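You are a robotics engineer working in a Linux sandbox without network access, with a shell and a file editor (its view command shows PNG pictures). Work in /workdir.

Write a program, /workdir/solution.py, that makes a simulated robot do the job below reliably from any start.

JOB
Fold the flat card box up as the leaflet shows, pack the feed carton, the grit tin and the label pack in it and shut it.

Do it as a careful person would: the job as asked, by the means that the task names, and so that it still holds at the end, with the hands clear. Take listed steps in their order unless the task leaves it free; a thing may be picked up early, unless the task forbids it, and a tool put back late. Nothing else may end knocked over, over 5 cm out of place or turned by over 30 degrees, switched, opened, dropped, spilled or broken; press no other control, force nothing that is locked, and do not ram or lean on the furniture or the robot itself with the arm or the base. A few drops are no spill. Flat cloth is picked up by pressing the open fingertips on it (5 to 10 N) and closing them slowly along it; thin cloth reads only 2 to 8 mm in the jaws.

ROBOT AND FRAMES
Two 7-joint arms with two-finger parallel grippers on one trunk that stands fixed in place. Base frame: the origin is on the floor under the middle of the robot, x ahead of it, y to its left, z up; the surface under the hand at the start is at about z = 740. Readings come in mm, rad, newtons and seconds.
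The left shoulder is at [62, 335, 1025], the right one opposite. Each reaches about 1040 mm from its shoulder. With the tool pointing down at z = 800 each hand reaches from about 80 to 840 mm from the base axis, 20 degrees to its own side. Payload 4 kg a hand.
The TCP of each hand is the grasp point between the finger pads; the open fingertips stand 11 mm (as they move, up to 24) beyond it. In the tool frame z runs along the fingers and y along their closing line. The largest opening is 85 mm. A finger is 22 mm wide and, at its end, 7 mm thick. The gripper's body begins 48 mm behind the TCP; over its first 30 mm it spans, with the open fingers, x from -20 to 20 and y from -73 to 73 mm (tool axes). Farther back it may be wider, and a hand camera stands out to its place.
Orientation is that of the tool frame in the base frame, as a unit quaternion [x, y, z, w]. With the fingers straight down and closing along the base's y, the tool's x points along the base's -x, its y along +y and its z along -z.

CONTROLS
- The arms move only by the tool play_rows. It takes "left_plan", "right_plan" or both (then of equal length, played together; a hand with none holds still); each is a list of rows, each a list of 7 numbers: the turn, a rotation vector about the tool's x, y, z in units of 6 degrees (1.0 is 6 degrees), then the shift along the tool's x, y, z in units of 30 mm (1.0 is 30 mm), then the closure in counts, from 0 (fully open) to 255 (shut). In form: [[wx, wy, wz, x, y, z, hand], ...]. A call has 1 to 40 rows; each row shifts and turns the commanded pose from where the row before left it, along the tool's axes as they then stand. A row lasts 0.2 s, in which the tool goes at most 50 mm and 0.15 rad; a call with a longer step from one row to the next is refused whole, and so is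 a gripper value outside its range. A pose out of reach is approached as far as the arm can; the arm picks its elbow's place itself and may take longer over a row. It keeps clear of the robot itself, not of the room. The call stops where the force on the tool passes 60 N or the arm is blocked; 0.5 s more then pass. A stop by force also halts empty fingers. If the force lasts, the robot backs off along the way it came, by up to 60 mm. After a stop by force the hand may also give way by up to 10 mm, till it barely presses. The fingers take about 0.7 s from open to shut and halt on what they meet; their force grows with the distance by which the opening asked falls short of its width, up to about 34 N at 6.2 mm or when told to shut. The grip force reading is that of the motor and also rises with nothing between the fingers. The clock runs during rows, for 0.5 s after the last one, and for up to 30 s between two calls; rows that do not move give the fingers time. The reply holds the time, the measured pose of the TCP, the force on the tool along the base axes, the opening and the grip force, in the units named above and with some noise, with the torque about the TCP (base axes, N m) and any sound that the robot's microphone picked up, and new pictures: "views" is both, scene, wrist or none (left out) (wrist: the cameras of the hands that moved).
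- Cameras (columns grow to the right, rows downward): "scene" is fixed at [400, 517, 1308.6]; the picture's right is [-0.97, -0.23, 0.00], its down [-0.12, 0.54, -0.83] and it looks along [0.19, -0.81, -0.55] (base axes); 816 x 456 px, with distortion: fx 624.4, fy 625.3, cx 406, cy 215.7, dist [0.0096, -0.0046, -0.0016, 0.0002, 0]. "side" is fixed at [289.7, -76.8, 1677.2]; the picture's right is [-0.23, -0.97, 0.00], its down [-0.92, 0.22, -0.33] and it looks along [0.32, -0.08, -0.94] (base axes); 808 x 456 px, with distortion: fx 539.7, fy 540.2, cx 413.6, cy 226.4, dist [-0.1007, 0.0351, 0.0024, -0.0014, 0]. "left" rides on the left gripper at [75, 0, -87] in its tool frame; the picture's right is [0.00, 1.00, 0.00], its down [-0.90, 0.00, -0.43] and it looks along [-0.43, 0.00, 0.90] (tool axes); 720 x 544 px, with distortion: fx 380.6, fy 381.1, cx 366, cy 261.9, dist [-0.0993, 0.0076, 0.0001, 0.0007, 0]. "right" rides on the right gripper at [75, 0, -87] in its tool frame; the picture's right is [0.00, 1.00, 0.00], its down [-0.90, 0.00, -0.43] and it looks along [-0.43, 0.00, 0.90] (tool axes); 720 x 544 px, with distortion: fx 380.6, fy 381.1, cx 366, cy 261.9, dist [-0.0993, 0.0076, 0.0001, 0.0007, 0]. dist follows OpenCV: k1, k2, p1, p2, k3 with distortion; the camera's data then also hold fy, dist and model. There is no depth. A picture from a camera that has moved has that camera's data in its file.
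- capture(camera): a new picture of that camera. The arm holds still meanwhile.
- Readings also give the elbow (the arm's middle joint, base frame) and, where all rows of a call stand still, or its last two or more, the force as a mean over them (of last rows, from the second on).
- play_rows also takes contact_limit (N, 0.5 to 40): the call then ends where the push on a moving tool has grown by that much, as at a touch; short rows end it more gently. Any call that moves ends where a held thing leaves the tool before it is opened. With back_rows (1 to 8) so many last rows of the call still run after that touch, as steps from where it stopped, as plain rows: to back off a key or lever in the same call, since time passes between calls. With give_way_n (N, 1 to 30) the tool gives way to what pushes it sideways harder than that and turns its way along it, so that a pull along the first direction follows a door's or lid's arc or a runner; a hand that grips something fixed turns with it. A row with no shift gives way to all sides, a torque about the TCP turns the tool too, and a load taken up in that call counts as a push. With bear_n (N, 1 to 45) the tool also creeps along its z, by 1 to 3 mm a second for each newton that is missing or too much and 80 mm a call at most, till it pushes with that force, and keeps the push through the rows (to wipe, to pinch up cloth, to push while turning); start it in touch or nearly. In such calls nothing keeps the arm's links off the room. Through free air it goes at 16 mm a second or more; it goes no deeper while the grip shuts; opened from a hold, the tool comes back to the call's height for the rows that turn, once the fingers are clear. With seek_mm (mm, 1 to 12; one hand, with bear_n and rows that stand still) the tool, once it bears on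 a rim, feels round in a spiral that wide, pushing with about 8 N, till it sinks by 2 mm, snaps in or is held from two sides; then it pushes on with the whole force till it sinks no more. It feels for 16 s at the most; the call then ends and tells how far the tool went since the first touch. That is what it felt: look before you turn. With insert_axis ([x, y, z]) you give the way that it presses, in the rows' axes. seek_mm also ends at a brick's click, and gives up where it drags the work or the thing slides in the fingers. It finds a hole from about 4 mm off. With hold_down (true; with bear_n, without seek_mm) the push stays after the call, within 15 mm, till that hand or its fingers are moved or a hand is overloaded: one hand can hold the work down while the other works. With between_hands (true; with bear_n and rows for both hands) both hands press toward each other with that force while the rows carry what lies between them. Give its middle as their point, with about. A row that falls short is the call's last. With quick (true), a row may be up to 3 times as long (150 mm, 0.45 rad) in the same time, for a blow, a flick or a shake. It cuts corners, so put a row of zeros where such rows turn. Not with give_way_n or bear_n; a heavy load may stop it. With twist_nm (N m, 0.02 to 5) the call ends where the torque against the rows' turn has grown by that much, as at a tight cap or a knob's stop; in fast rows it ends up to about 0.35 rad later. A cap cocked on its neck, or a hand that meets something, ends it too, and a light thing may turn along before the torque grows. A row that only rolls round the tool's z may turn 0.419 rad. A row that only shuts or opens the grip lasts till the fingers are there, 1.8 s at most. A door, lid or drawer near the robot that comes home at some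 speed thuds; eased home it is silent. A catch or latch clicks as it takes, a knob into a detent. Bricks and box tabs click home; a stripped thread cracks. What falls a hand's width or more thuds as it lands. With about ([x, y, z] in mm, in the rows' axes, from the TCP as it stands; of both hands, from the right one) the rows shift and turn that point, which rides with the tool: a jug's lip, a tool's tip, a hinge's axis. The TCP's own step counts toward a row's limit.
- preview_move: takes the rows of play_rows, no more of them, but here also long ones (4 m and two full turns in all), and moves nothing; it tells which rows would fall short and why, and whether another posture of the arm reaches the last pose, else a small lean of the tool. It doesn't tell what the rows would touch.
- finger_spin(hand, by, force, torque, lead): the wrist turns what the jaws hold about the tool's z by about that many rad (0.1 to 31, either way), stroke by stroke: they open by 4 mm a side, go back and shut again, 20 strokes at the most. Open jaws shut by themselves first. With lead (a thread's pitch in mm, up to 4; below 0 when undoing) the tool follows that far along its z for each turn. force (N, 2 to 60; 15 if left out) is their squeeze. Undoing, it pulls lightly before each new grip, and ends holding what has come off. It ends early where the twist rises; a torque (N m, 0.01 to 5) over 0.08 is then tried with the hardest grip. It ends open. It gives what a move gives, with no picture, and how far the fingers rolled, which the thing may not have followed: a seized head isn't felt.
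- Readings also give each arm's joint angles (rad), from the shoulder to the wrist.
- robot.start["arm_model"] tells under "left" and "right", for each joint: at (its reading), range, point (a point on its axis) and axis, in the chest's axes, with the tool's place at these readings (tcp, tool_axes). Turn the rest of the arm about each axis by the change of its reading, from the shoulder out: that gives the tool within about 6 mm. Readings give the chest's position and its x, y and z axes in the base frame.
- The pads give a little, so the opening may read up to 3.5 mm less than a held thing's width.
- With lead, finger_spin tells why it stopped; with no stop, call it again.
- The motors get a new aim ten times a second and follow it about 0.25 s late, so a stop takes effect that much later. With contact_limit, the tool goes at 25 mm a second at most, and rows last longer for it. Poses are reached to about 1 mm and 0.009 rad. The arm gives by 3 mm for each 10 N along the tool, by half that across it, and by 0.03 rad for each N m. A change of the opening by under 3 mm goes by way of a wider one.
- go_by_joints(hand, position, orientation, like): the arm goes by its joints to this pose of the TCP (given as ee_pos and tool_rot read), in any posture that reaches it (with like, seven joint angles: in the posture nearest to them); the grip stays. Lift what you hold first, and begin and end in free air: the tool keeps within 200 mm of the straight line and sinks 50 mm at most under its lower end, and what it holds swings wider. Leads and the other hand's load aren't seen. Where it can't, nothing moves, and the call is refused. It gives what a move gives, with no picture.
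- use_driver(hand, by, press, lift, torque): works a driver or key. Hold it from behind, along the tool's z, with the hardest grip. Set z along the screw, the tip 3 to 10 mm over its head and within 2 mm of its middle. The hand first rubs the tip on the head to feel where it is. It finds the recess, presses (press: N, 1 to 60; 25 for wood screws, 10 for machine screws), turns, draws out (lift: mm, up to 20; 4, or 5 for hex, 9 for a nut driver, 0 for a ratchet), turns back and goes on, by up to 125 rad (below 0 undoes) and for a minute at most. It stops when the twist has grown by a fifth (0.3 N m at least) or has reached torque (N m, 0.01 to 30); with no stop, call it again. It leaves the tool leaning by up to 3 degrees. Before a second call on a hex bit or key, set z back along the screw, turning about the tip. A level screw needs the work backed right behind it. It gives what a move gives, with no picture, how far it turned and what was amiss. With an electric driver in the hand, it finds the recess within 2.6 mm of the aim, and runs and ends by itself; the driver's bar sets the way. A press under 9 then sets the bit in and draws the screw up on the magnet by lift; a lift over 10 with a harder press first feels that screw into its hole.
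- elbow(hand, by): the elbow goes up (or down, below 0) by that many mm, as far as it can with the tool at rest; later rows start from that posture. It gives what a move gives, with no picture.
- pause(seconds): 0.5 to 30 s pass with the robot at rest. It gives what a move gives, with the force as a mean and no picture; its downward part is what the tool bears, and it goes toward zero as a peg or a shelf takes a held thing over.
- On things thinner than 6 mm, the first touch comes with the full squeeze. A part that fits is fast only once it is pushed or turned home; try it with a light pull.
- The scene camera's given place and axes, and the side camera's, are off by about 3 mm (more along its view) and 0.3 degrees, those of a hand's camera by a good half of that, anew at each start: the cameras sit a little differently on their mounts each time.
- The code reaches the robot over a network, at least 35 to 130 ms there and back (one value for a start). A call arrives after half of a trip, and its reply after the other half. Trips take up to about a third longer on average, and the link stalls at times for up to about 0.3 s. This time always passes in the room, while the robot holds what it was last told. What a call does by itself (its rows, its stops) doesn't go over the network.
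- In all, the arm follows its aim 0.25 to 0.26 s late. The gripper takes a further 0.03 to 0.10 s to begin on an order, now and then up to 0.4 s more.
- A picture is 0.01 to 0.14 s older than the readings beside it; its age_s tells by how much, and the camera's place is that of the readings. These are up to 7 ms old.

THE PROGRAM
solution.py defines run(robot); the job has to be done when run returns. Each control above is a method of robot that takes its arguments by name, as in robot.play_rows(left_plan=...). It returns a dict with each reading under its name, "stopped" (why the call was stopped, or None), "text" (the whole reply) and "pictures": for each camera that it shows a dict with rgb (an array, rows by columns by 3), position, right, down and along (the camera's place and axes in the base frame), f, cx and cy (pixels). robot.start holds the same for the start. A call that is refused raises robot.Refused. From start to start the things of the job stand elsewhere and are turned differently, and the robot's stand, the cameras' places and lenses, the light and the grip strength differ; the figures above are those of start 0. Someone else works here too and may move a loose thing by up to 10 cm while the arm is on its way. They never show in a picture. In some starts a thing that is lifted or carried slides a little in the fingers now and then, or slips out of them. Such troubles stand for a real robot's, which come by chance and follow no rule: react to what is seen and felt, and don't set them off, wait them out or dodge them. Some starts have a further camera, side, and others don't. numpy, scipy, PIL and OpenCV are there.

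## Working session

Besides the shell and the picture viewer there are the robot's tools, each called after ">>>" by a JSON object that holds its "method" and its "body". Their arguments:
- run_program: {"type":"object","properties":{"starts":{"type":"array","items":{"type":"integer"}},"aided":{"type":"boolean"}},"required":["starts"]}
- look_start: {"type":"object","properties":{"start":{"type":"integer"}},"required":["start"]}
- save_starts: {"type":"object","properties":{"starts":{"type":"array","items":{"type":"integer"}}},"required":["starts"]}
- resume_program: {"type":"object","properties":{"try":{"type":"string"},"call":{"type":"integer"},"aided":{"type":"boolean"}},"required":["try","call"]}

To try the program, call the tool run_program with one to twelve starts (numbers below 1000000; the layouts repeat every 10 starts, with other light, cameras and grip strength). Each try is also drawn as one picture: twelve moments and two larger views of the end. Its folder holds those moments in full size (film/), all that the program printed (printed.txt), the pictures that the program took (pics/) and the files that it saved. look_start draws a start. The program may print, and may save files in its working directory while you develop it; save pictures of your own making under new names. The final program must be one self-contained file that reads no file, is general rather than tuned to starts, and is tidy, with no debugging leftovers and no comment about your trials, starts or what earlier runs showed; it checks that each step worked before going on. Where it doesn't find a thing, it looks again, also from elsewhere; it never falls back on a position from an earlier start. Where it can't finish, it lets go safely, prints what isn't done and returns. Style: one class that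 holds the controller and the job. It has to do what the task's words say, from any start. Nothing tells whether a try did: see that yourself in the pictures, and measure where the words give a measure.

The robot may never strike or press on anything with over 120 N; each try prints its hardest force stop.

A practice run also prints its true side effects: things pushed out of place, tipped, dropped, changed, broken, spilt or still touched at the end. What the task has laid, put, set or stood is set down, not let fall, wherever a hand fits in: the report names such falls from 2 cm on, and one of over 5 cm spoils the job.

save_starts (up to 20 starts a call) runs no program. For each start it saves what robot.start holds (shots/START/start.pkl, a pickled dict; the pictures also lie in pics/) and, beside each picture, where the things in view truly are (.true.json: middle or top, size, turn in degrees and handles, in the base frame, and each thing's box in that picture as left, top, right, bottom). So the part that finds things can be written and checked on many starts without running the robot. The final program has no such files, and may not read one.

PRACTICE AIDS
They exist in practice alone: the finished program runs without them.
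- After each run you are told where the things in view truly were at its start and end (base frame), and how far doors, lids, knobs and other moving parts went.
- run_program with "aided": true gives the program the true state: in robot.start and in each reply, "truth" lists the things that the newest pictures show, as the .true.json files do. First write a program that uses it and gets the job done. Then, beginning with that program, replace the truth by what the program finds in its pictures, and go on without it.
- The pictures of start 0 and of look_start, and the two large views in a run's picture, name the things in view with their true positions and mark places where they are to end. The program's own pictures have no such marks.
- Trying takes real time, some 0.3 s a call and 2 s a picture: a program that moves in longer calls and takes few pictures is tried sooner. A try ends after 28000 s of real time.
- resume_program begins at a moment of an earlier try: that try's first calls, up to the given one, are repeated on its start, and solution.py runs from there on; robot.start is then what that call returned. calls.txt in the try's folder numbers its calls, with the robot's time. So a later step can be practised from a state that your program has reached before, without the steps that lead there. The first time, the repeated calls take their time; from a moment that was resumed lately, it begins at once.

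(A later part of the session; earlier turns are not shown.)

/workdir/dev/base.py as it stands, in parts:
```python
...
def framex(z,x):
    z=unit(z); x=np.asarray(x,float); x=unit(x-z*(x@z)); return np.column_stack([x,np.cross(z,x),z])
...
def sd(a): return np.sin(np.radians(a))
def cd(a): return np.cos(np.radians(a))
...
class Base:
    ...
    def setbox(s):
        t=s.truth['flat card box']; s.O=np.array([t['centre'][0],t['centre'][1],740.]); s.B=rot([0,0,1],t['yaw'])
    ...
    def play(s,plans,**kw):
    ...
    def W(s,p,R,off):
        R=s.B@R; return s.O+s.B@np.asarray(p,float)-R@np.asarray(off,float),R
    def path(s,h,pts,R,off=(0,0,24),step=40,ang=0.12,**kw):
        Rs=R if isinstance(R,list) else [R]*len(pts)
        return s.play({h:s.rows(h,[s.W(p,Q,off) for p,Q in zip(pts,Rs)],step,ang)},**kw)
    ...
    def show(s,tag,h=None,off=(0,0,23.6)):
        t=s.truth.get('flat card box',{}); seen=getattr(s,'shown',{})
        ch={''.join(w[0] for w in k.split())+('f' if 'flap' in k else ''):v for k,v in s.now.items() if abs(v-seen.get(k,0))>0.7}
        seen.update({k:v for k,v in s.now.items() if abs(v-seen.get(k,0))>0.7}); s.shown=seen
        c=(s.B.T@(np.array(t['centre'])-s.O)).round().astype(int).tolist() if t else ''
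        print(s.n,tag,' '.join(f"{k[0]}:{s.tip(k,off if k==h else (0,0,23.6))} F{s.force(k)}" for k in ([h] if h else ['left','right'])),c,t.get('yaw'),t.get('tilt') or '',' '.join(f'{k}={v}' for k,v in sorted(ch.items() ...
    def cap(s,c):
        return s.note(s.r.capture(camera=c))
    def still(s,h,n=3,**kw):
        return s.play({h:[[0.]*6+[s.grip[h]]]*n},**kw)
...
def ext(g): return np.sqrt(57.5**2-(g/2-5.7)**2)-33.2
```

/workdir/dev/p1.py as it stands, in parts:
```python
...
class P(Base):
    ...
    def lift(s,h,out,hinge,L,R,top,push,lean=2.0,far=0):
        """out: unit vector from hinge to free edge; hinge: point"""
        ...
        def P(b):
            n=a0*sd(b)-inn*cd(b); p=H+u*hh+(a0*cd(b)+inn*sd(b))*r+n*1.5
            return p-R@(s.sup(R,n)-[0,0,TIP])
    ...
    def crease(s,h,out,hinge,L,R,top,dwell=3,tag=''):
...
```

View /workdir/pics/m.png

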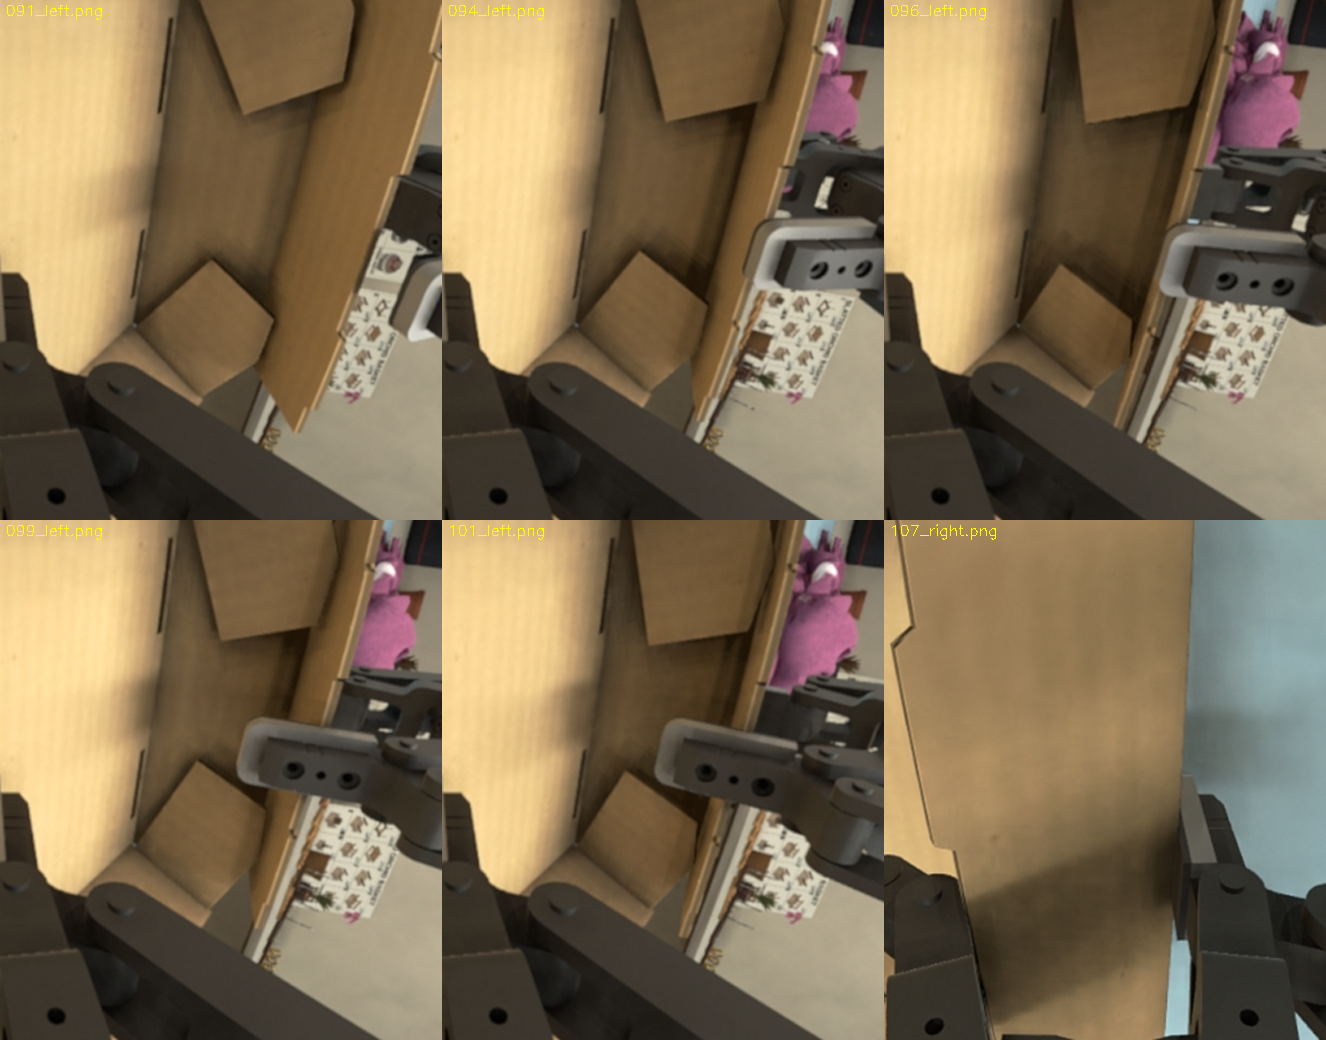

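```bash
cd /workdir; cat >> dev/p1.py <<'EOF'
    def wrap(s,h,geo,R0,k=1.0,last=10,back=75):
        """geo(t)-> hinge point at tip depth, tool z, flat direction a0, fold direction inn; t 0..1"""
        steps=[(0,66),(15,66),(30,66),(45,66),(60,66),(75,60),(90,54),(105,47),(120,39),(135,31),(150,22),(160,16),(170,last)]
        H,z,a0,inn=geo(0); sx=np.sign(R0[:,0]@inn)
        def pose(b,g,away=0):
            H,z,a0,inn=geo(b/170); g=g*k if g>20 else g
            r=(g/2-1.5*sd(b/2))/cd(b/2) if b<165 else 36*k
            m=inn*cd(b/2)-a0*sd(b/2)
            return H+m*(r*sd(b/2)-1.5*cd(b/2)-11-away),framex(z,sx*m),g
        def run(ps,step=20):
            rows=[]
            for p,R,g in ps:
                s.grip[h]=float(np.clip((85.5-g)/0.335,0,255)); rows+=s.rows(h,[s.W(p,R,(0,0,ext(g)-0.4))],step)
            s.play({h:rows})
        p,R,g=pose(0,66,16)
        run([(p-z*60,R,g),(p,R,g)],35)
        run([pose(*q) for q in steps[:7]]); s.show('w90',h)
        run([pose(*q) for q in steps[7:]]); s.still(h,3); s.show(f'w170 g{s.last[h+"_finger_gap"]}',h)
        run([pose(*q) for q in steps[::-1] if q[0]>=back]); s.show('back',h)
        p,R,g=pose(back,60,6); run([(p,R,g+8),(p-z*55,R,g+8)],30); s.show('rest',h)
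    def ear2(s,h,sx,sy,R0,s0=72,s1=88):
        def geo(t):
            sig=s0+(s1-s0)*t; u=np.array([sx*cd(sig),0,sd(sig)])
            return np.array([sx*81.5,sy*68.5,1.5])+u*24,-u,np.array([0,sy,0.]),np.array([-sx*sd(sig),0,cd(sig)])
        s.wrap(h,geo,R0)
EOF
cat > dev/e24.py <<'EOF'
def run(robot):
    b=P(robot); b.cap('side'); b.setbox(); b.show('')
    R=framex([0,0,-1],[1,0,0])
    b.ear2('right',1,-1,R)
    b.path('right',[[0,-110,100],[-110,-90,100]],R)
    b.ear2('right',-1,-1,R)
    b.grip['right']=255
    b.path('right',[[-40,-150,100]],R)
    R=framex([0,0,-1],[0,-1,0])
    b.path('right',[[0,-170,90],[0,-185,40]],R); b.setbox()
    b.lift('right',[0,-1,0],[0,-123.5,1.5],50,R,55,15,lean=1.5); b.setbox()
    b.crease('right',[0,-1,0],[0,-126.5,3],47,R,172)
    b.lift('right',[0,-1,0],[0,-71.5,1.5],57,R,55,14,lean=1.5,far=25); b.setbox()
    b.path('right',[[0,-140,30],[0,-150,60]],R,step=8); b.show('rest','right')
    R=framex([0,sd(3),-cd(3)],[1,0,0])
    b.path('right',[[0,-180,70]],R); b.show('rest','right')
EOF
cat dev/base.py dev/p1.py dev/e24.py > solution.py; sed -n 20,40p runs/024_start1/calls.txt | tr '\n' ';'
```

```text
20 49.2 s play_rows;21 50.7 s play_rows;22 53.1 s play_rows;23 55.5 s play_rows;24 56.4 s play_rows;25 57.4 s play_rows;26 58.8 s play_rows;27 59.5 s play_rows;28 63.3 s play_rows;29 64.5 s play_rows;30 68.7 s play_rows;31 69.9 s play_rows;32 74.6 s play_rows;33 76.0 s play_rows;34 77.6 s play_rows;35 79.8 s play_rows;36 81.0 s play_rows;37 83.4 s play_rows;38 86.5 s play_rows;39 89.5 s play_rows;40 90.7 s play_rows;
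```

```bash
cd /workdir; ls; ls dev runs | head -100; cat dev/base.py; cat dev/p1.py; cat dev/e24.py
```

```text
dev
pics
runs
shots
solution.py
start0
tab.py
dev:
base.py
e1.py
e10.py
e11.py
e12.py
e13.py
e14.py
e15.py
e16.py
e17.py
e18.py
e19.py
e2.py
e20.py
e21.py
e22.py
e23.py
e24.py
e3.py
e4.py
e5.py
e6.py
e7.py
e8.py
e9.py
mont.py
p1.py
vis.py

runs:
002_start0
003_start1
004_start1
005_start1
006_start1
007_start1
008_start1
009_start1
010_start1
011_start1
012_start1
013_start4
014_start4
015_start4
016_start1
017_start1
018_start1
019_start1
020_start1
021_start1
022_start1
023_start1
024_start1
025_start1
026_start1
027_start1
import numpy as np, cv2, pickle
from scipy.spatial.transform import Rotation as Rot
np.set_printoptions(precision=1,suppress=True,linewidth=200)
def unit(v):
    v=np.asarray(v,float); return v/np.linalg.norm(v)
def frame(z,y):
    z=unit(z); y=np.asarray(y,float); y=unit(y-z*(y@z)); return np.column_stack([np.cross(y,z),y,z])
def framex(z,x):
    z=unit(z); x=np.asarray(x,float); x=unit(x-z*(x@z)); return np.column_stack([x,np.cross(z,x),z])
def rot(ax,deg): return Rot.from_rotvec(unit(ax)*np.radians(deg)).as_matrix()
def sd(a): return np.sin(np.radians(a))
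def cd(a): return np.cos(np.radians(a))
PTS=np.array([[60,330,-128.4],[60,335.35,0],[60,341.72,210.4],[60,335.35,420.77],[60,328.98,629.2],[60,328.85,735.1],[60,328.66,902.6],[60,328.66,1044.6]])
AX=np.array([[0,0,-1],[0,1,0],[0,0,1],[0,1,0],[0,0,1],[0,1,0],[0,0,1.]])
LO=np.array([-3.054,-2.199,-3.054,0.035,-3.054,-2.042,-3.054]); HI=np.array([3.054,2.199,3.054,2.53,3.054,2.042,3.054])
def fk(h,q):
    P=PTS.copy(); A=AX.copy()
    if h=='right': P[:,1]*=-1; A[:,2]*=-1
    P[:,2]+=1024.8; T=np.diag([-1.,-1,1])
    for j in range(7):
        R=cv2.Rodrigues(A[j]*q[j])[0]
        P[j+1:]=(P[j+1:]-P[j])@R.T+P[j]; A[j+1:]=A[j+1:]@R.T; T=R@T
    return P,A,T
def ik(h,p,R,q0=None,it=60):
    best=None
    for q7 in ((0,2,-2) if q0 is None else (None,)):
        q=np.array([0.,0.7,-0.3,1.3,0.2,1.2,q7]) if q0 is None else np.array(q0,float)
        for i in range(it):
            P,A,T=fk(h,q)
            e=np.r_[(p-P[7])/300,Rot.from_matrix(R@T.T).as_rotvec()]
            if np.linalg.norm(e)<1e-4 and i>15: break
            J=np.vstack([np.cross(A,P[7]-P[:7]).T/300,A.T])
            Ji=J.T@np.linalg.inv(J@J.T+1e-3*np.eye(6))
            g=np.zeros(7); g[2]=-0.5-q[2]
            dq=Ji@e+(np.eye(7)-Ji@J)@g*(0.3 if i<15 else 0)
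            q=q+dq*min(1,0.4/np.abs(dq).max()); q[6]=(q[6]+np.pi)%(2*np.pi)-np.pi; q=np.clip(q,LO,HI)
        err=np.linalg.norm(e)
        if best is None or err<best[1]-1e-3: best=(q,err)
    return best
class Base:
    def __init__(s,robot):
        s.r=robot; s.last=robot.start; s.truth={}; s.ang={}
        s.grip={h:(0 if s.last[h+'_finger_gap']>80 else 255) for h in ('left','right')}
        s.cmd={}
        s.note(robot.start)
        s.O=np.zeros(3); s.B=np.eye(3)
    def note(s,r):
        if 'left_ee_pos' in r: s.last=r
        s.now={}; s.n=getattr(s,'n',-1)+1
        for t in (r.get('truth') or []):
            s.truth[t['name']]=t
            if 'now' in t: s.now[t['name'][14:]]=t['now']
        return r
    def setbox(s):
        t=s.truth['flat card box']; s.O=np.array([t['centre'][0],t['centre'][1],740.]); s.B=rot([0,0,1],t['yaw'])
    def pose(s,h):
        return np.array(s.last[h+'_ee_pos'],float), Rot.from_quat(s.last[h+'_tool_rot']).as_matrix()
    def bpose(s,h):
        p,R=s.pose(h); return s.B.T@(p-s.O), s.B.T@R
    def rows(s,h,wps,step=40,ang=0.12):
        p,R=s.cmd.get(h) or s.pose(h); rows=[]
        for (p1,R1) in wps:
            p1=np.asarray(p1,float)
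            rv=Rot.from_matrix(R.T@R1).as_rotvec()
            n=int(max(1,np.ceil(np.linalg.norm(p1-p)/step),np.ceil(np.linalg.norm(rv)/ang)))
            d=(p1-p)/n
            for i in range(n):
                rows.append([float(x) for x in list(np.degrees(rv/n)/6)+list(R.T@d/30)+[s.grip[h]]])
                R=R@Rot.from_rotvec(rv/n).as_matrix()
            p=p1
        s.cmd[h]=(p,R)
        return rows
    def play(s,plans,**kw):
        n=max(len(v) for v in plans.values())
        for h in plans: plans[h]=plans[h]+[[0.]*6+[s.grip[h]]]*(n-len(plans[h]))
        for i in range(0,n,40):
            r=s.note(s.r.play_rows(**{h+'_plan':v[i:i+40] for h,v in plans.items()},**kw))
            for l in r['text'].split('\n'):
                if not l.startswith(('t:','left_','right_','chest','left joints','right joints')): print('   !',l[:200])
            if r['stopped'] or 'out of reach' in r['text'] or 'bear_n' in kw:
                for h in plans: s.cmd.pop(h,None)
            if r['stopped']: break
        return r
    def go(s,h,p,R,step=40,ang=0.12,**kw):
        return s.play({h:s.rows(h,[(p,R)],step,ang)},**kw)
    def W(s,p,R,off):
        R=s.B@R; return s.O+s.B@np.asarray(p,float)-R@np.asarray(off,float),R
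    def path(s,h,pts,R,off=(0,0,24),step=40,ang=0.12,**kw):
        Rs=R if isinstance(R,list) else [R]*len(pts)
        return s.play({h:s.rows(h,[s.W(p,Q,off) for p,Q in zip(pts,Rs)],step,ang)},**kw)
    def joints(s,h,p,R,off=(0,0,24)):
        p,R=s.W(p,R,off); q,e=ik(h,p,R)
        r=s.note(s.r.go_by_joints(hand=h,position=[float(x) for x in p],orientation=[float(x) for x in Rot.from_matrix(R).as_quat()],like=[float(x) for x in q]))
        s.cmd[h]=(p,R)
        print('joints',h,np.round(q,2).tolist(),round(e,4),r[h+'_joint angles'])
    def tip(s,h,off=(0,0,24)):
        p,R=s.bpose(h); return p+R@np.asarray(off,float)
    def force(s,h): return s.B.T@np.array(s.last[h+'_force'])
    def show(s,tag,h=None,off=(0,0,23.6)):
        t=s.truth.get('flat card box',{}); seen=getattr(s,'shown',{})
        ch={''.join(w[0] for w in k.split())+('f' if 'flap' in k else ''):v for k,v in s.now.items() if abs(v-seen.get(k,0))>0.7}
        seen.update({k:v for k,v in s.now.items() if abs(v-seen.get(k,0))>0.7}); s.shown=seen
        c=(s.B.T@(np.array(t['centre'])-s.O)).round().astype(int).tolist() if t else ''
        print(s.n,tag,' '.join(f"{k[0]}:{s.tip(k,off if k==h else (0,0,23.6))} F{s.force(k)}" for k in ([h] if h else ['left','right'])),c,t.get('yaw'),t.get('tilt') or '',' '.join(f'{k}={v}' for k,v in sorted(ch.items())))
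    def cap(s,c):
        return s.note(s.r.capture(camera=c))
    def still(s,h,n=3,**kw):
        return s.play({h:[[0.]*6+[s.grip[h]]]*n},**kw)
    def exact(s,h,p,R,off=(0,0,24),tol=0.35,n=4,axes=(1,1,1)):
        p=np.asarray(p,float); s.path(h,[p],R,off); c=p.copy()
        for i in range(n):
            e=(p-s.tip(h,off))*axes
            if np.abs(e).max()<tol: break
            c=c+e; s.path(h,[c],R,off)
        return c-p
    def press(s,h,p,R,off,F,d=(0,0,-1),k=2.5,n=6):
        d=unit(d); c=np.asarray(p,float); s.path(h,[c],R,off,step=5)
        for i in range(n):
            f=-s.force(h)@d
            if f>0.85*F: break
            c=c+d*min(6,(F-f)/k if f>2 else 4); s.path(h,[c],R,off,step=3)
        return c
    def setgrip(s,h,c):
        s.grip[h]=c; s.still(h,4)
        g=s.last[h+'_finger_gap']; return g
def ext(g): return np.sqrt(57.5**2-(g/2-5.7)**2)-33.2
TIP=23.6
class P(Base):
    def ang_(s,*names): return {n:s.now.get(n) for n in names}
    def hold(s,h,p,R,F):
        s.path(h,[np.array(p)+[0,0,12]],R,(0,0,TIP))
        s.held=s.press(h,np.array(p)+[0,0,3],R,(0,0,TIP),F); s.show('hold',h)
    def lift(s,h,out,hinge,L,R,top,push,lean=2.0,far=0):
        """out: unit vector from hinge to free edge; hinge: point"""
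        out=np.array(out,float); hinge=np.array(hinge,float); up=np.array([0,0,1.])
        R=rot(np.cross(up,out),lean)@R
        off=(11*np.sign(-(R[:,0]@out)),0,TIP)
        e=hinge+out*L; e[2]=0
        s.path(h,[e+out*(6+far)+up*25,e+out*(6+far)+up*4,e+out*6+up*4],R,off)
        c=s.press(h,e+out*5+up*0.5,R,off,4,k=2.5); s.show('down',h,off)
        f0=s.force(h)@out
        for i in range(5):
            f=s.force(h)@out
            if f>0.9*push: break
            c=c-out*min(14,(push-f)*0.9+(5 if i==0 else 0)); s.path(h,[c],R,off,step=4)
        s.show('push',h,off); t=s.tip(h,off); pre=(t-c)@out; sh=(t-e)@out
        pts=[]
        for a in [0,1,2,3.5,5,7,9,12]+list(np.arange(15,top+1,4)):
            r=L-pre; p=hinge+out*(sh+r*cd(a))+up*(r*sd(a)+pre*0.6*sd(a)); p[2]-=hinge[2]; pts.append(p)
        s.path(h,pts,R,off,step=10); s.show('lifted',h,off)
        if far: return
        s.path(h,[hinge+out*(L+6)+up*pts[-1][2]],R,off,step=10); s.show('off',h,off)
    def side(s,h,sx,R):
        s.lift(h,[sx,0,0],[81.5*sx,45,1.5],48.5,R,45,15); s.setbox()
        s.crease(h,[sx,0,0],[81.5*sx,-10,1.5],48.5,R,132)
    def sup(s,R,n,yy=11):
        """offset of the finger's point that touches a face with outward normal n"""
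        d=-R.T@n
        return np.array([11*np.tanh(d[0]*8),yy*np.tanh(d[1]*8),TIP])
    def ear(s,h,sx,sy,R,sig=64,top=155,hh=18,r=42,lean=0):
        u=np.array([sx*cd(sig),0,sd(sig)]); inn=np.array([-sx*sd(sig),0,cd(sig)]); a0=np.array([0,sy,0.])
        H=np.array([sx*81.5,sy*68.5,1.5])
        R=rot([0,1,0],sx*lean)@R
        def P(b):
            n=a0*sd(b)-inn*cd(b); p=H+u*hh+(a0*cd(b)+inn*sd(b))*r+n*1.5
            return p-R@(s.sup(R,n)-[0,0,TIP])
        p0=P(0)+[sx*22,0,0]; p0[2]=max(p0[2],12)
        s.path(h,[p0+[0,0,65],p0],R,(0,0,TIP))
        for seg in ([0,15,30,45,60,75,90],list(range(105,top,15))+[top]):
            s.path(h,[P(b) for b in seg],R,(0,0,TIP),step=20); s.show(f'b{seg[-1]}',h)
        s.path(h,[P(b) for b in range(top,59,-10)]+[P(55)+[0,0,60]],R,(0,0,TIP),step=30); s.show('rest',h)
    def gpath(s,h,pts,R,step=15,**kw):
        """pts: (x,y,z,gap): place of the +Y finger's inner tip edge"""
        rows=[]; sy=np.sign(R[1,1])
        for (x,y,z,g) in pts:
            g0=s.grip[h]; g1=float(np.clip((85-g)/0.335,0,255))
            rr=s.rows(h,[s.W([x,y,z],R,(0,sy*max(g,0)/2,ext(max(g,0))-0.4))],step)
            for i,r in enumerate(rr): r[6]=g0+(g1-g0)*(i+1)/len(rr)
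            s.grip[h]=g1; rows+=rr
        return s.play({h:rows},**kw)
    def crease(s,h,out,hinge,L,R,top,dwell=3,tag=''):
        out=np.array(out,float); hinge=np.array(hinge,float); up=np.array([0,0,1.])
        off=(11*np.sign(-(R[:,0]@out)),0,TIP); r=L-10
        def P(a):
            if a<=90: p=hinge+out*(L*cd(a)+1.5*sd(a)); p[2]=max(3,hinge[2]+L*sd(a)-10.5)
            else: p=hinge+out*(r*cd(a)+1.5*sd(a))+up*(r*sd(a)-1.5*cd(a))
            return p
        s.path(h,[P(0)+out*8+up*25,P(0)+out*8]+[P(a) for a in list(range(20,top,10))+[top]],R,off,step=20); s.still(h,dwell); s.show('over'+tag,h,off)
        s.path(h,[P(a) for a in range(top,49,-5)],R,off,step=20); s.show('rest',h,off)
        s.path(h,[P(45)+out*8,P(45)+out*8+up*45],R,off,step=20); s.show('rest',h,off)
    def front(s,h,R):
        off=(-11,0,TIP)
        for seg in ((50,60,70),(80,90)):
            s.path(h,[[0,-71.5-55*cd(a)-1.5*sd(a),max(3,55*sd(a)-16)] for a in seg],R,off,step=8); s.show(f'a{seg[-1]}',h,off)
        s.path(h,[[0,-71.5-55*cd(a)-1.5*sd(a),max(3,55*sd(a)-16)] for a in (80,70,60,50,40,30)]+[[0,-140,30],[0,-140,60]],R,off,step=15); s.show('rest',h,off)
    def bpath(s,h,pts,step=15,wait=0,**kw):
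        """pts: (y,z,lean,gap): place of the outer finger's inner tip edge"""
        rows=[]
        for (y,z,lam,g) in pts:
            R=framex([0,sd(lam),-cd(lam)],[1,0,0]); sy=np.sign(R[1,1])
            s.grip[h]=float(np.clip((85-g)/0.335,0,255))
            rows+=s.rows(h,[s.W([0,y,z],R,(0,-sy*max(g,0)/2,ext(max(g,0))-0.4))],step)+[[0.]*6+[s.grip[h]]]*wait
        return s.play({h:rows},**kw)
    def roll(s,h):
        s.bpath(h,[(-150,50,55,85),(-125,14,55,85)],step=30); s.show('pre',h)
        s.bpath(h,[(-71.5-26*cd(a)-1.5*sd(a),1.5+26*sd(a)-1.5*cd(a),55,85) for a in (35,50,65,80,90)],step=5); s.show('up',h); s.cap('left')
        r=30
        def K(psi):
            A=np.array([-71+r*cd(psi)+1.5*sd(psi),57-r*sd(psi)+1.5*cd(psi)]); B=np.array([-73,57-r]); d=A-B
            return (B[0],B[1],np.degrees(np.arctan2(d[1],d[0])),np.hypot(*d))
        s.bpath(h,[(-73,27,55,g) for g in (75,65,58)],wait=1); s.show('g58',h)
        for seg in ((-15,0),(10,20,30),(40,50),(60,70)):
            s.bpath(h,[K(p) for p in seg],wait=1); s.show(f'psi{seg[-1]} g{s.last[h+"_finger_gap"]}',h); s.cap('left')
        for g in (9,5,0):
            s.bpath(h,[(-68.3-max(g,8)/2,24,0,g)],wait=2); s.show(f'g{s.last[h+"_finger_gap"]} {s.last[h+"_gripper_force"]}',h)
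        s.cap('left')
    def wrap(s,h,geo,R0,k=1.0,last=10,back=75):
        """geo(t)-> hinge point at tip depth, tool z, flat direction a0, fold direction inn; t 0..1"""
        steps=[(0,66),(15,66),(30,66),(45,66),(60,66),(75,60),(90,54),(105,47),(120,39),(135,31),(150,22),(160,16),(170,last)]
        H,z,a0,inn=geo(0); sx=np.sign(R0[:,0]@inn)
        def pose(b,g,away=0):
            H,z,a0,inn=geo(b/170); g=g*k if g>20 else g
            r=(g/2-1.5*sd(b/2))/cd(b/2) if b<165 else 36*k
            m=inn*cd(b/2)-a0*sd(b/2)
            return H+m*(r*sd(b/2)-1.5*cd(b/2)-11-away),framex(z,sx*m),g
        def run(ps,step=20):
            rows=[]
            for p,R,g in ps:
                s.grip[h]=float(np.clip((85.5-g)/0.335,0,255)); rows+=s.rows(h,[s.W(p,R,(0,0,ext(g)-0.4))],step)
            s.play({h:rows})
        p,R,g=pose(0,66,16)
        run([(p-z*60,R,g),(p,R,g)],35)
        run([pose(*q) for q in steps[:7]]); s.show('w90',h)
        run([pose(*q) for q in steps[7:]]); s.still(h,3); s.show(f'w170 g{s.last[h+"_finger_gap"]}',h)
        run([pose(*q) for q in steps[::-1] if q[0]>=back]); s.show('back',h)
        p,R,g=pose(back,60,6); run([(p,R,g+8),(p-z*55,R,g+8)],30); s.show('rest',h)
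    def ear2(s,h,sx,sy,R0,s0=72,s1=88):
        def geo(t):
            sig=s0+(s1-s0)*t; u=np.array([sx*cd(sig),0,sd(sig)])
            return np.array([sx*81.5,sy*68.5,1.5])+u*24,-u,np.array([0,sy,0.]),np.array([-sx*sd(sig),0,cd(sig)])
        s.wrap(h,geo,R0)
def run(robot):
    b=P(robot); b.cap('side'); b.setbox(); b.show('')
    R=framex([0,0,-1],[1,0,0])
    b.ear2('right',1,-1,R)
    b.path('right',[[0,-110,100],[-110,-90,100]],R)
    b.ear2('right',-1,-1,R)
    b.grip['right']=255
    b.path('right',[[-40,-150,100]],R)
    R=framex([0,0,-1],[0,-1,0])
    b.path('right',[[0,-170,90],[0,-185,40]],R); b.setbox()
    b.lift('right',[0,-1,0],[0,-123.5,1.5],50,R,55,15,lean=1.5); b.setbox()
    b.crease('right',[0,-1,0],[0,-126.5,3],47,R,172)
    b.lift('right',[0,-1,0],[0,-71.5,1.5],57,R,55,14,lean=1.5,far=25); b.setbox()
    b.path('right',[[0,-140,30],[0,-150,60]],R,step=8); b.show('rest','right')
    R=framex([0,sd(3),-cd(3)],[1,0,0])
    b.path('right',[[0,-180,70]],R); b.show('rest','right')
```

>>> {"method": "resume_program", "body": {"try": "024_start1", "call": 31, "aided": true}}

```text
start 1: the program ran to its end; ended at 147 s after 36 calls; force stops 0; side effects: kit box is still touched; picture: runs/028_start1/film.png
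truly, at the start (base frame, mm): flat card box middle [533.0, -49.0, 741.0], turned 9.0 degrees; feed carton middle [764.0, 108.0, 749.0], turned 61.0 degrees; flat card box inside top [533.0, -47.0, 743.0], turned 9.0 degrees; grit tin middle [709.0, 216.0, 749.0], turned 13.0 degrees; label pack middle [724.0, -26.0, 749.0], turned -91.0 degrees; flat card box front wall middle [549.0, -144.0, 741.0], turned to -0.0 degrees (shut 90.0, open 0.0); flat card box wall top middle [553.0, -171.0, 741.0], turned to -0.0 degrees (shut 90.0, open 0.0); flat card box inner wall middle [557.0, -199.0, 741.0], turned to 0.0 degrees (shut 90.0, open 0.0); flat card box left front ear middle [444.0, -162.0, 741.0], turned to -0.0 degrees (shut 90.0, open 0.0); flat card box left side middle [428.0, -66.0, 741.0], turned to -0.0 degrees (shut 90.0, open 0.0); flat card box right front ear middle [653.0, -128.0, 741.0], turned to -0.0 degrees (shut 90.0, open 0.0); flat card box right side middle [638.0, -32.0, 741.0], turned to -0.0 degrees (shut 90.0, open 0.0); flat card box back wall middle [518.0, 46.0, 741.0], turned to -0.0 degrees (shut 90.0, open 0.0); flat card box left back ear middle [413.0, 29.0, 741.0], turned to 0.0 degrees (shut 90.0, open 0.0); flat card box lid flap middle [490.0, 221.0, 741.0], turned to 0.0 degrees (shut 90.0, open 0.0); flat card box right back ear middle [623.0, 63.0, 741.0], turned to 0.0 degrees (shut 90.0, open 0.0)
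truly, at the end (base frame, mm): flat card box middle [534.0, -51.0, 741.0], turned 8.0 degrees; feed carton middle [764.0, 108.0, 749.0], turned 61.0 degrees; flat card box inside top [533.0, -49.0, 743.0], turned 8.0 degrees; grit tin middle [709.0, 216.0, 749.0], turned 13.0 degrees; label pack middle [724.0, -26.0, 749.0], turned -91.0 degrees; flat card box back wall middle [520.0, 44.0, 742.0], turned to 0.6 degrees (shut 90.0, open 0.0); flat card box inner wall middle [550.0, -163.0, 786.0], turned to 85.7 degrees (shut 90.0, open 0.0); flat card box wall top middle [551.0, -170.0, 763.0], turned to 4.9 degrees (shut 90.0, open 0.0); flat card box left back ear middle [431.0, 30.0, 764.0], turned to -0.3 degrees (shut 90.0, open 0.0); flat card box right back ear middle [609.0, 57.0, 764.0], turned to -0.4 degrees (shut 90.0, open 0.0); flat card box left side middle [445.0, -64.0, 765.0], turned to 70.5 degrees (shut 90.0, open 0.0); flat card box right side middle [623.0, -38.0, 764.0], turned to 68.5 degrees (shut 90.0, open 0.0); flat card box front wall middle [547.0, -144.0, 751.0], turned to 23.2 degrees (shut 90.0, open 0.0); flat card box lid middle [506.0, 134.0, 742.0], turned to -0.6 degrees (shut 90.0, open 0.0); flat card box right front ear middle [606.0, -106.0, 775.0], turned to 96.4 degrees (shut 90.0, open 0.0); flat card box left front ear middle [482.0, -126.0, 774.0], turned to 93.1 degrees (shut 90.0, open 0.0)
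truly, parts that move: flat card box front wall turns from 90 (shut) to 0 (open) degrees: -0 at the start, -0.2 to 53.4 on the way, 23.2 at the end; flat card box wall top turns from 90 (shut) to 0 (open) degrees: -0 at the start, -0 to 16 on the way, 4.9 at the end; flat card box inner wall turns from 90 (shut) to 0 (open) degrees: 0 at the start, 0 to 154.6 on the way, 85.7 at the end; flat card box left front ear turns from 90 (shut) to 0 (open) degrees: -0 at the start, -0.1 to 170.5 on the way, 93.1 at the end; flat card box left side turns from 90 (shut) to 0 (open) degrees: -0 at the start, -0 to 131.4 on the way, 70.5 at the end; flat card box right front ear turns from 90 (shut) to 0 (open) degrees: -0 at the start, -0.2 to 172 on the way, 96.4 at the end; flat card box right side turns from 90 (shut) to 0 (open) degrees: -0 at the start, -0 to 129.2 on the way, 68.5 at the end; flat card box back wall turns from 90 (shut) to 0 (open) degrees: -0 at the start, -0 to 0.6 on the way, 0.6 at the end
1  l:[-0.1 44.2  6.1] F[-1.3  2.4 33.8] r:[69.6 -9.2 32.2] F[ 1.6 -1.6  2.5] [0, 0, 1] 9.0  ls=70.3 rs=129.2
   ! right hand out of reach, approached as far as the arm can: row 3 (row 3: joint 4 at its end (1 is at the shoulder); short by 16.0 mm and 0.07 rad)
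3 w90 r:[ 75.7 -59.   22.1] F[ 0.5 -0.4  0.2] [0, 0, 1] 9.0  rfe=91.1 rs=78.9
5 w170 g8.8 r:[ 81.9 -44.3  25.5] F[ 0.2  2.  -0.5] [0, -1, 1] 9.0  rfe=172.0 rs=85.8
6 back r:[ 78.1 -63.1  20. ] F[ 1.1  0.1 -0.2] [0, -1, 1] 9.0  rfe=96.4 rs=77.0
7 rest r:[100.1 -66.8  70.7] F[-1.1  0.3 -0.5] [0, -1, 1] 9.0  rs=68.5
10 w90 r:[-74.4 -57.8  23. ] F[-1.1  0.2  1.4] [0, -1, 1] 9.0  lfe=91.2 ls=83.1
12 w170 g8.9 r:[-79.7 -42.8  25.5] F[-1.5  1.5 -0.4] [0, -1, 1] 9.0  lfe=170.5 ls=89.5
13 back r:[-77.3 -61.4  20.3] F[-0.7  0.  -0.5] [0, -1, 1] 9.0  lfe=93.1 ls=79.0
14 rest r:[-98.  -64.1  68.5] F[-0.1 -0.6  0.2] [0, -1, 1] 9.0  ls=70.6
20 down r:[   1.3 -178.1    0.8] F[-2.4 -1.6  5.6] [0, 0, 1] 9.0  
22 push r:[   2.2 -174.1    0.5] F[  0.2 -14.5   5.4] [1, 1, 1] 9.0  
23 lifted r:[   1.8 -153.4   40.7] F[ -1.2 -10.    9.2] [0, 2, 1] 8.0  iw=40.7 wt=14.5
24 off r:[   1.3 -178.5   37.4] F[ 0.2 -0.9 -0.3] [0, 2, 1] 8.0  iw=15.4 wt=1.5
26 over r:[  1.8 -90.7  11.1] F[-0.  -3.   4.4] [0, 0, 1] 8.0  iw=154.6 wt=16.0
27 rest r:[   0.9 -156.4   28.4] F[0.6 0.6 0.1] [0, 0, 1] 8.0  iw=85.4 wt=4.9
28 rest r:[   0.9 -168.    69.3] F[-0.5  0.1  0.1] [0, -1, 1] 8.0  
31 down r:[   0.7 -133.3    0.9] F[-1.7 -0.6  8.1] [0, -1, 1] 8.0  
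33 push r:[   2.  -129.2    0.5] F[ -3.  -12.6   9.3] [1, -1, 1] 8.0  iw=89.6
34 lifted r:[   1.7 -105.2   46. ] F[-3.6 -9.5  8.9] [1, 0, 1] 8.0  fw=53.4 iw=86.0 wt=6.1
35 rest r:[   0.7 -149.9   60.2] F[ 0.   0.9 -0.1] [0, 0, 1] 8.0  fw=23.2 wt=4.9
36 rest r:[   0.9 -180.8   68.8] F[-0.5  0.8  0.1] [0, 0, 1] 8.0
```

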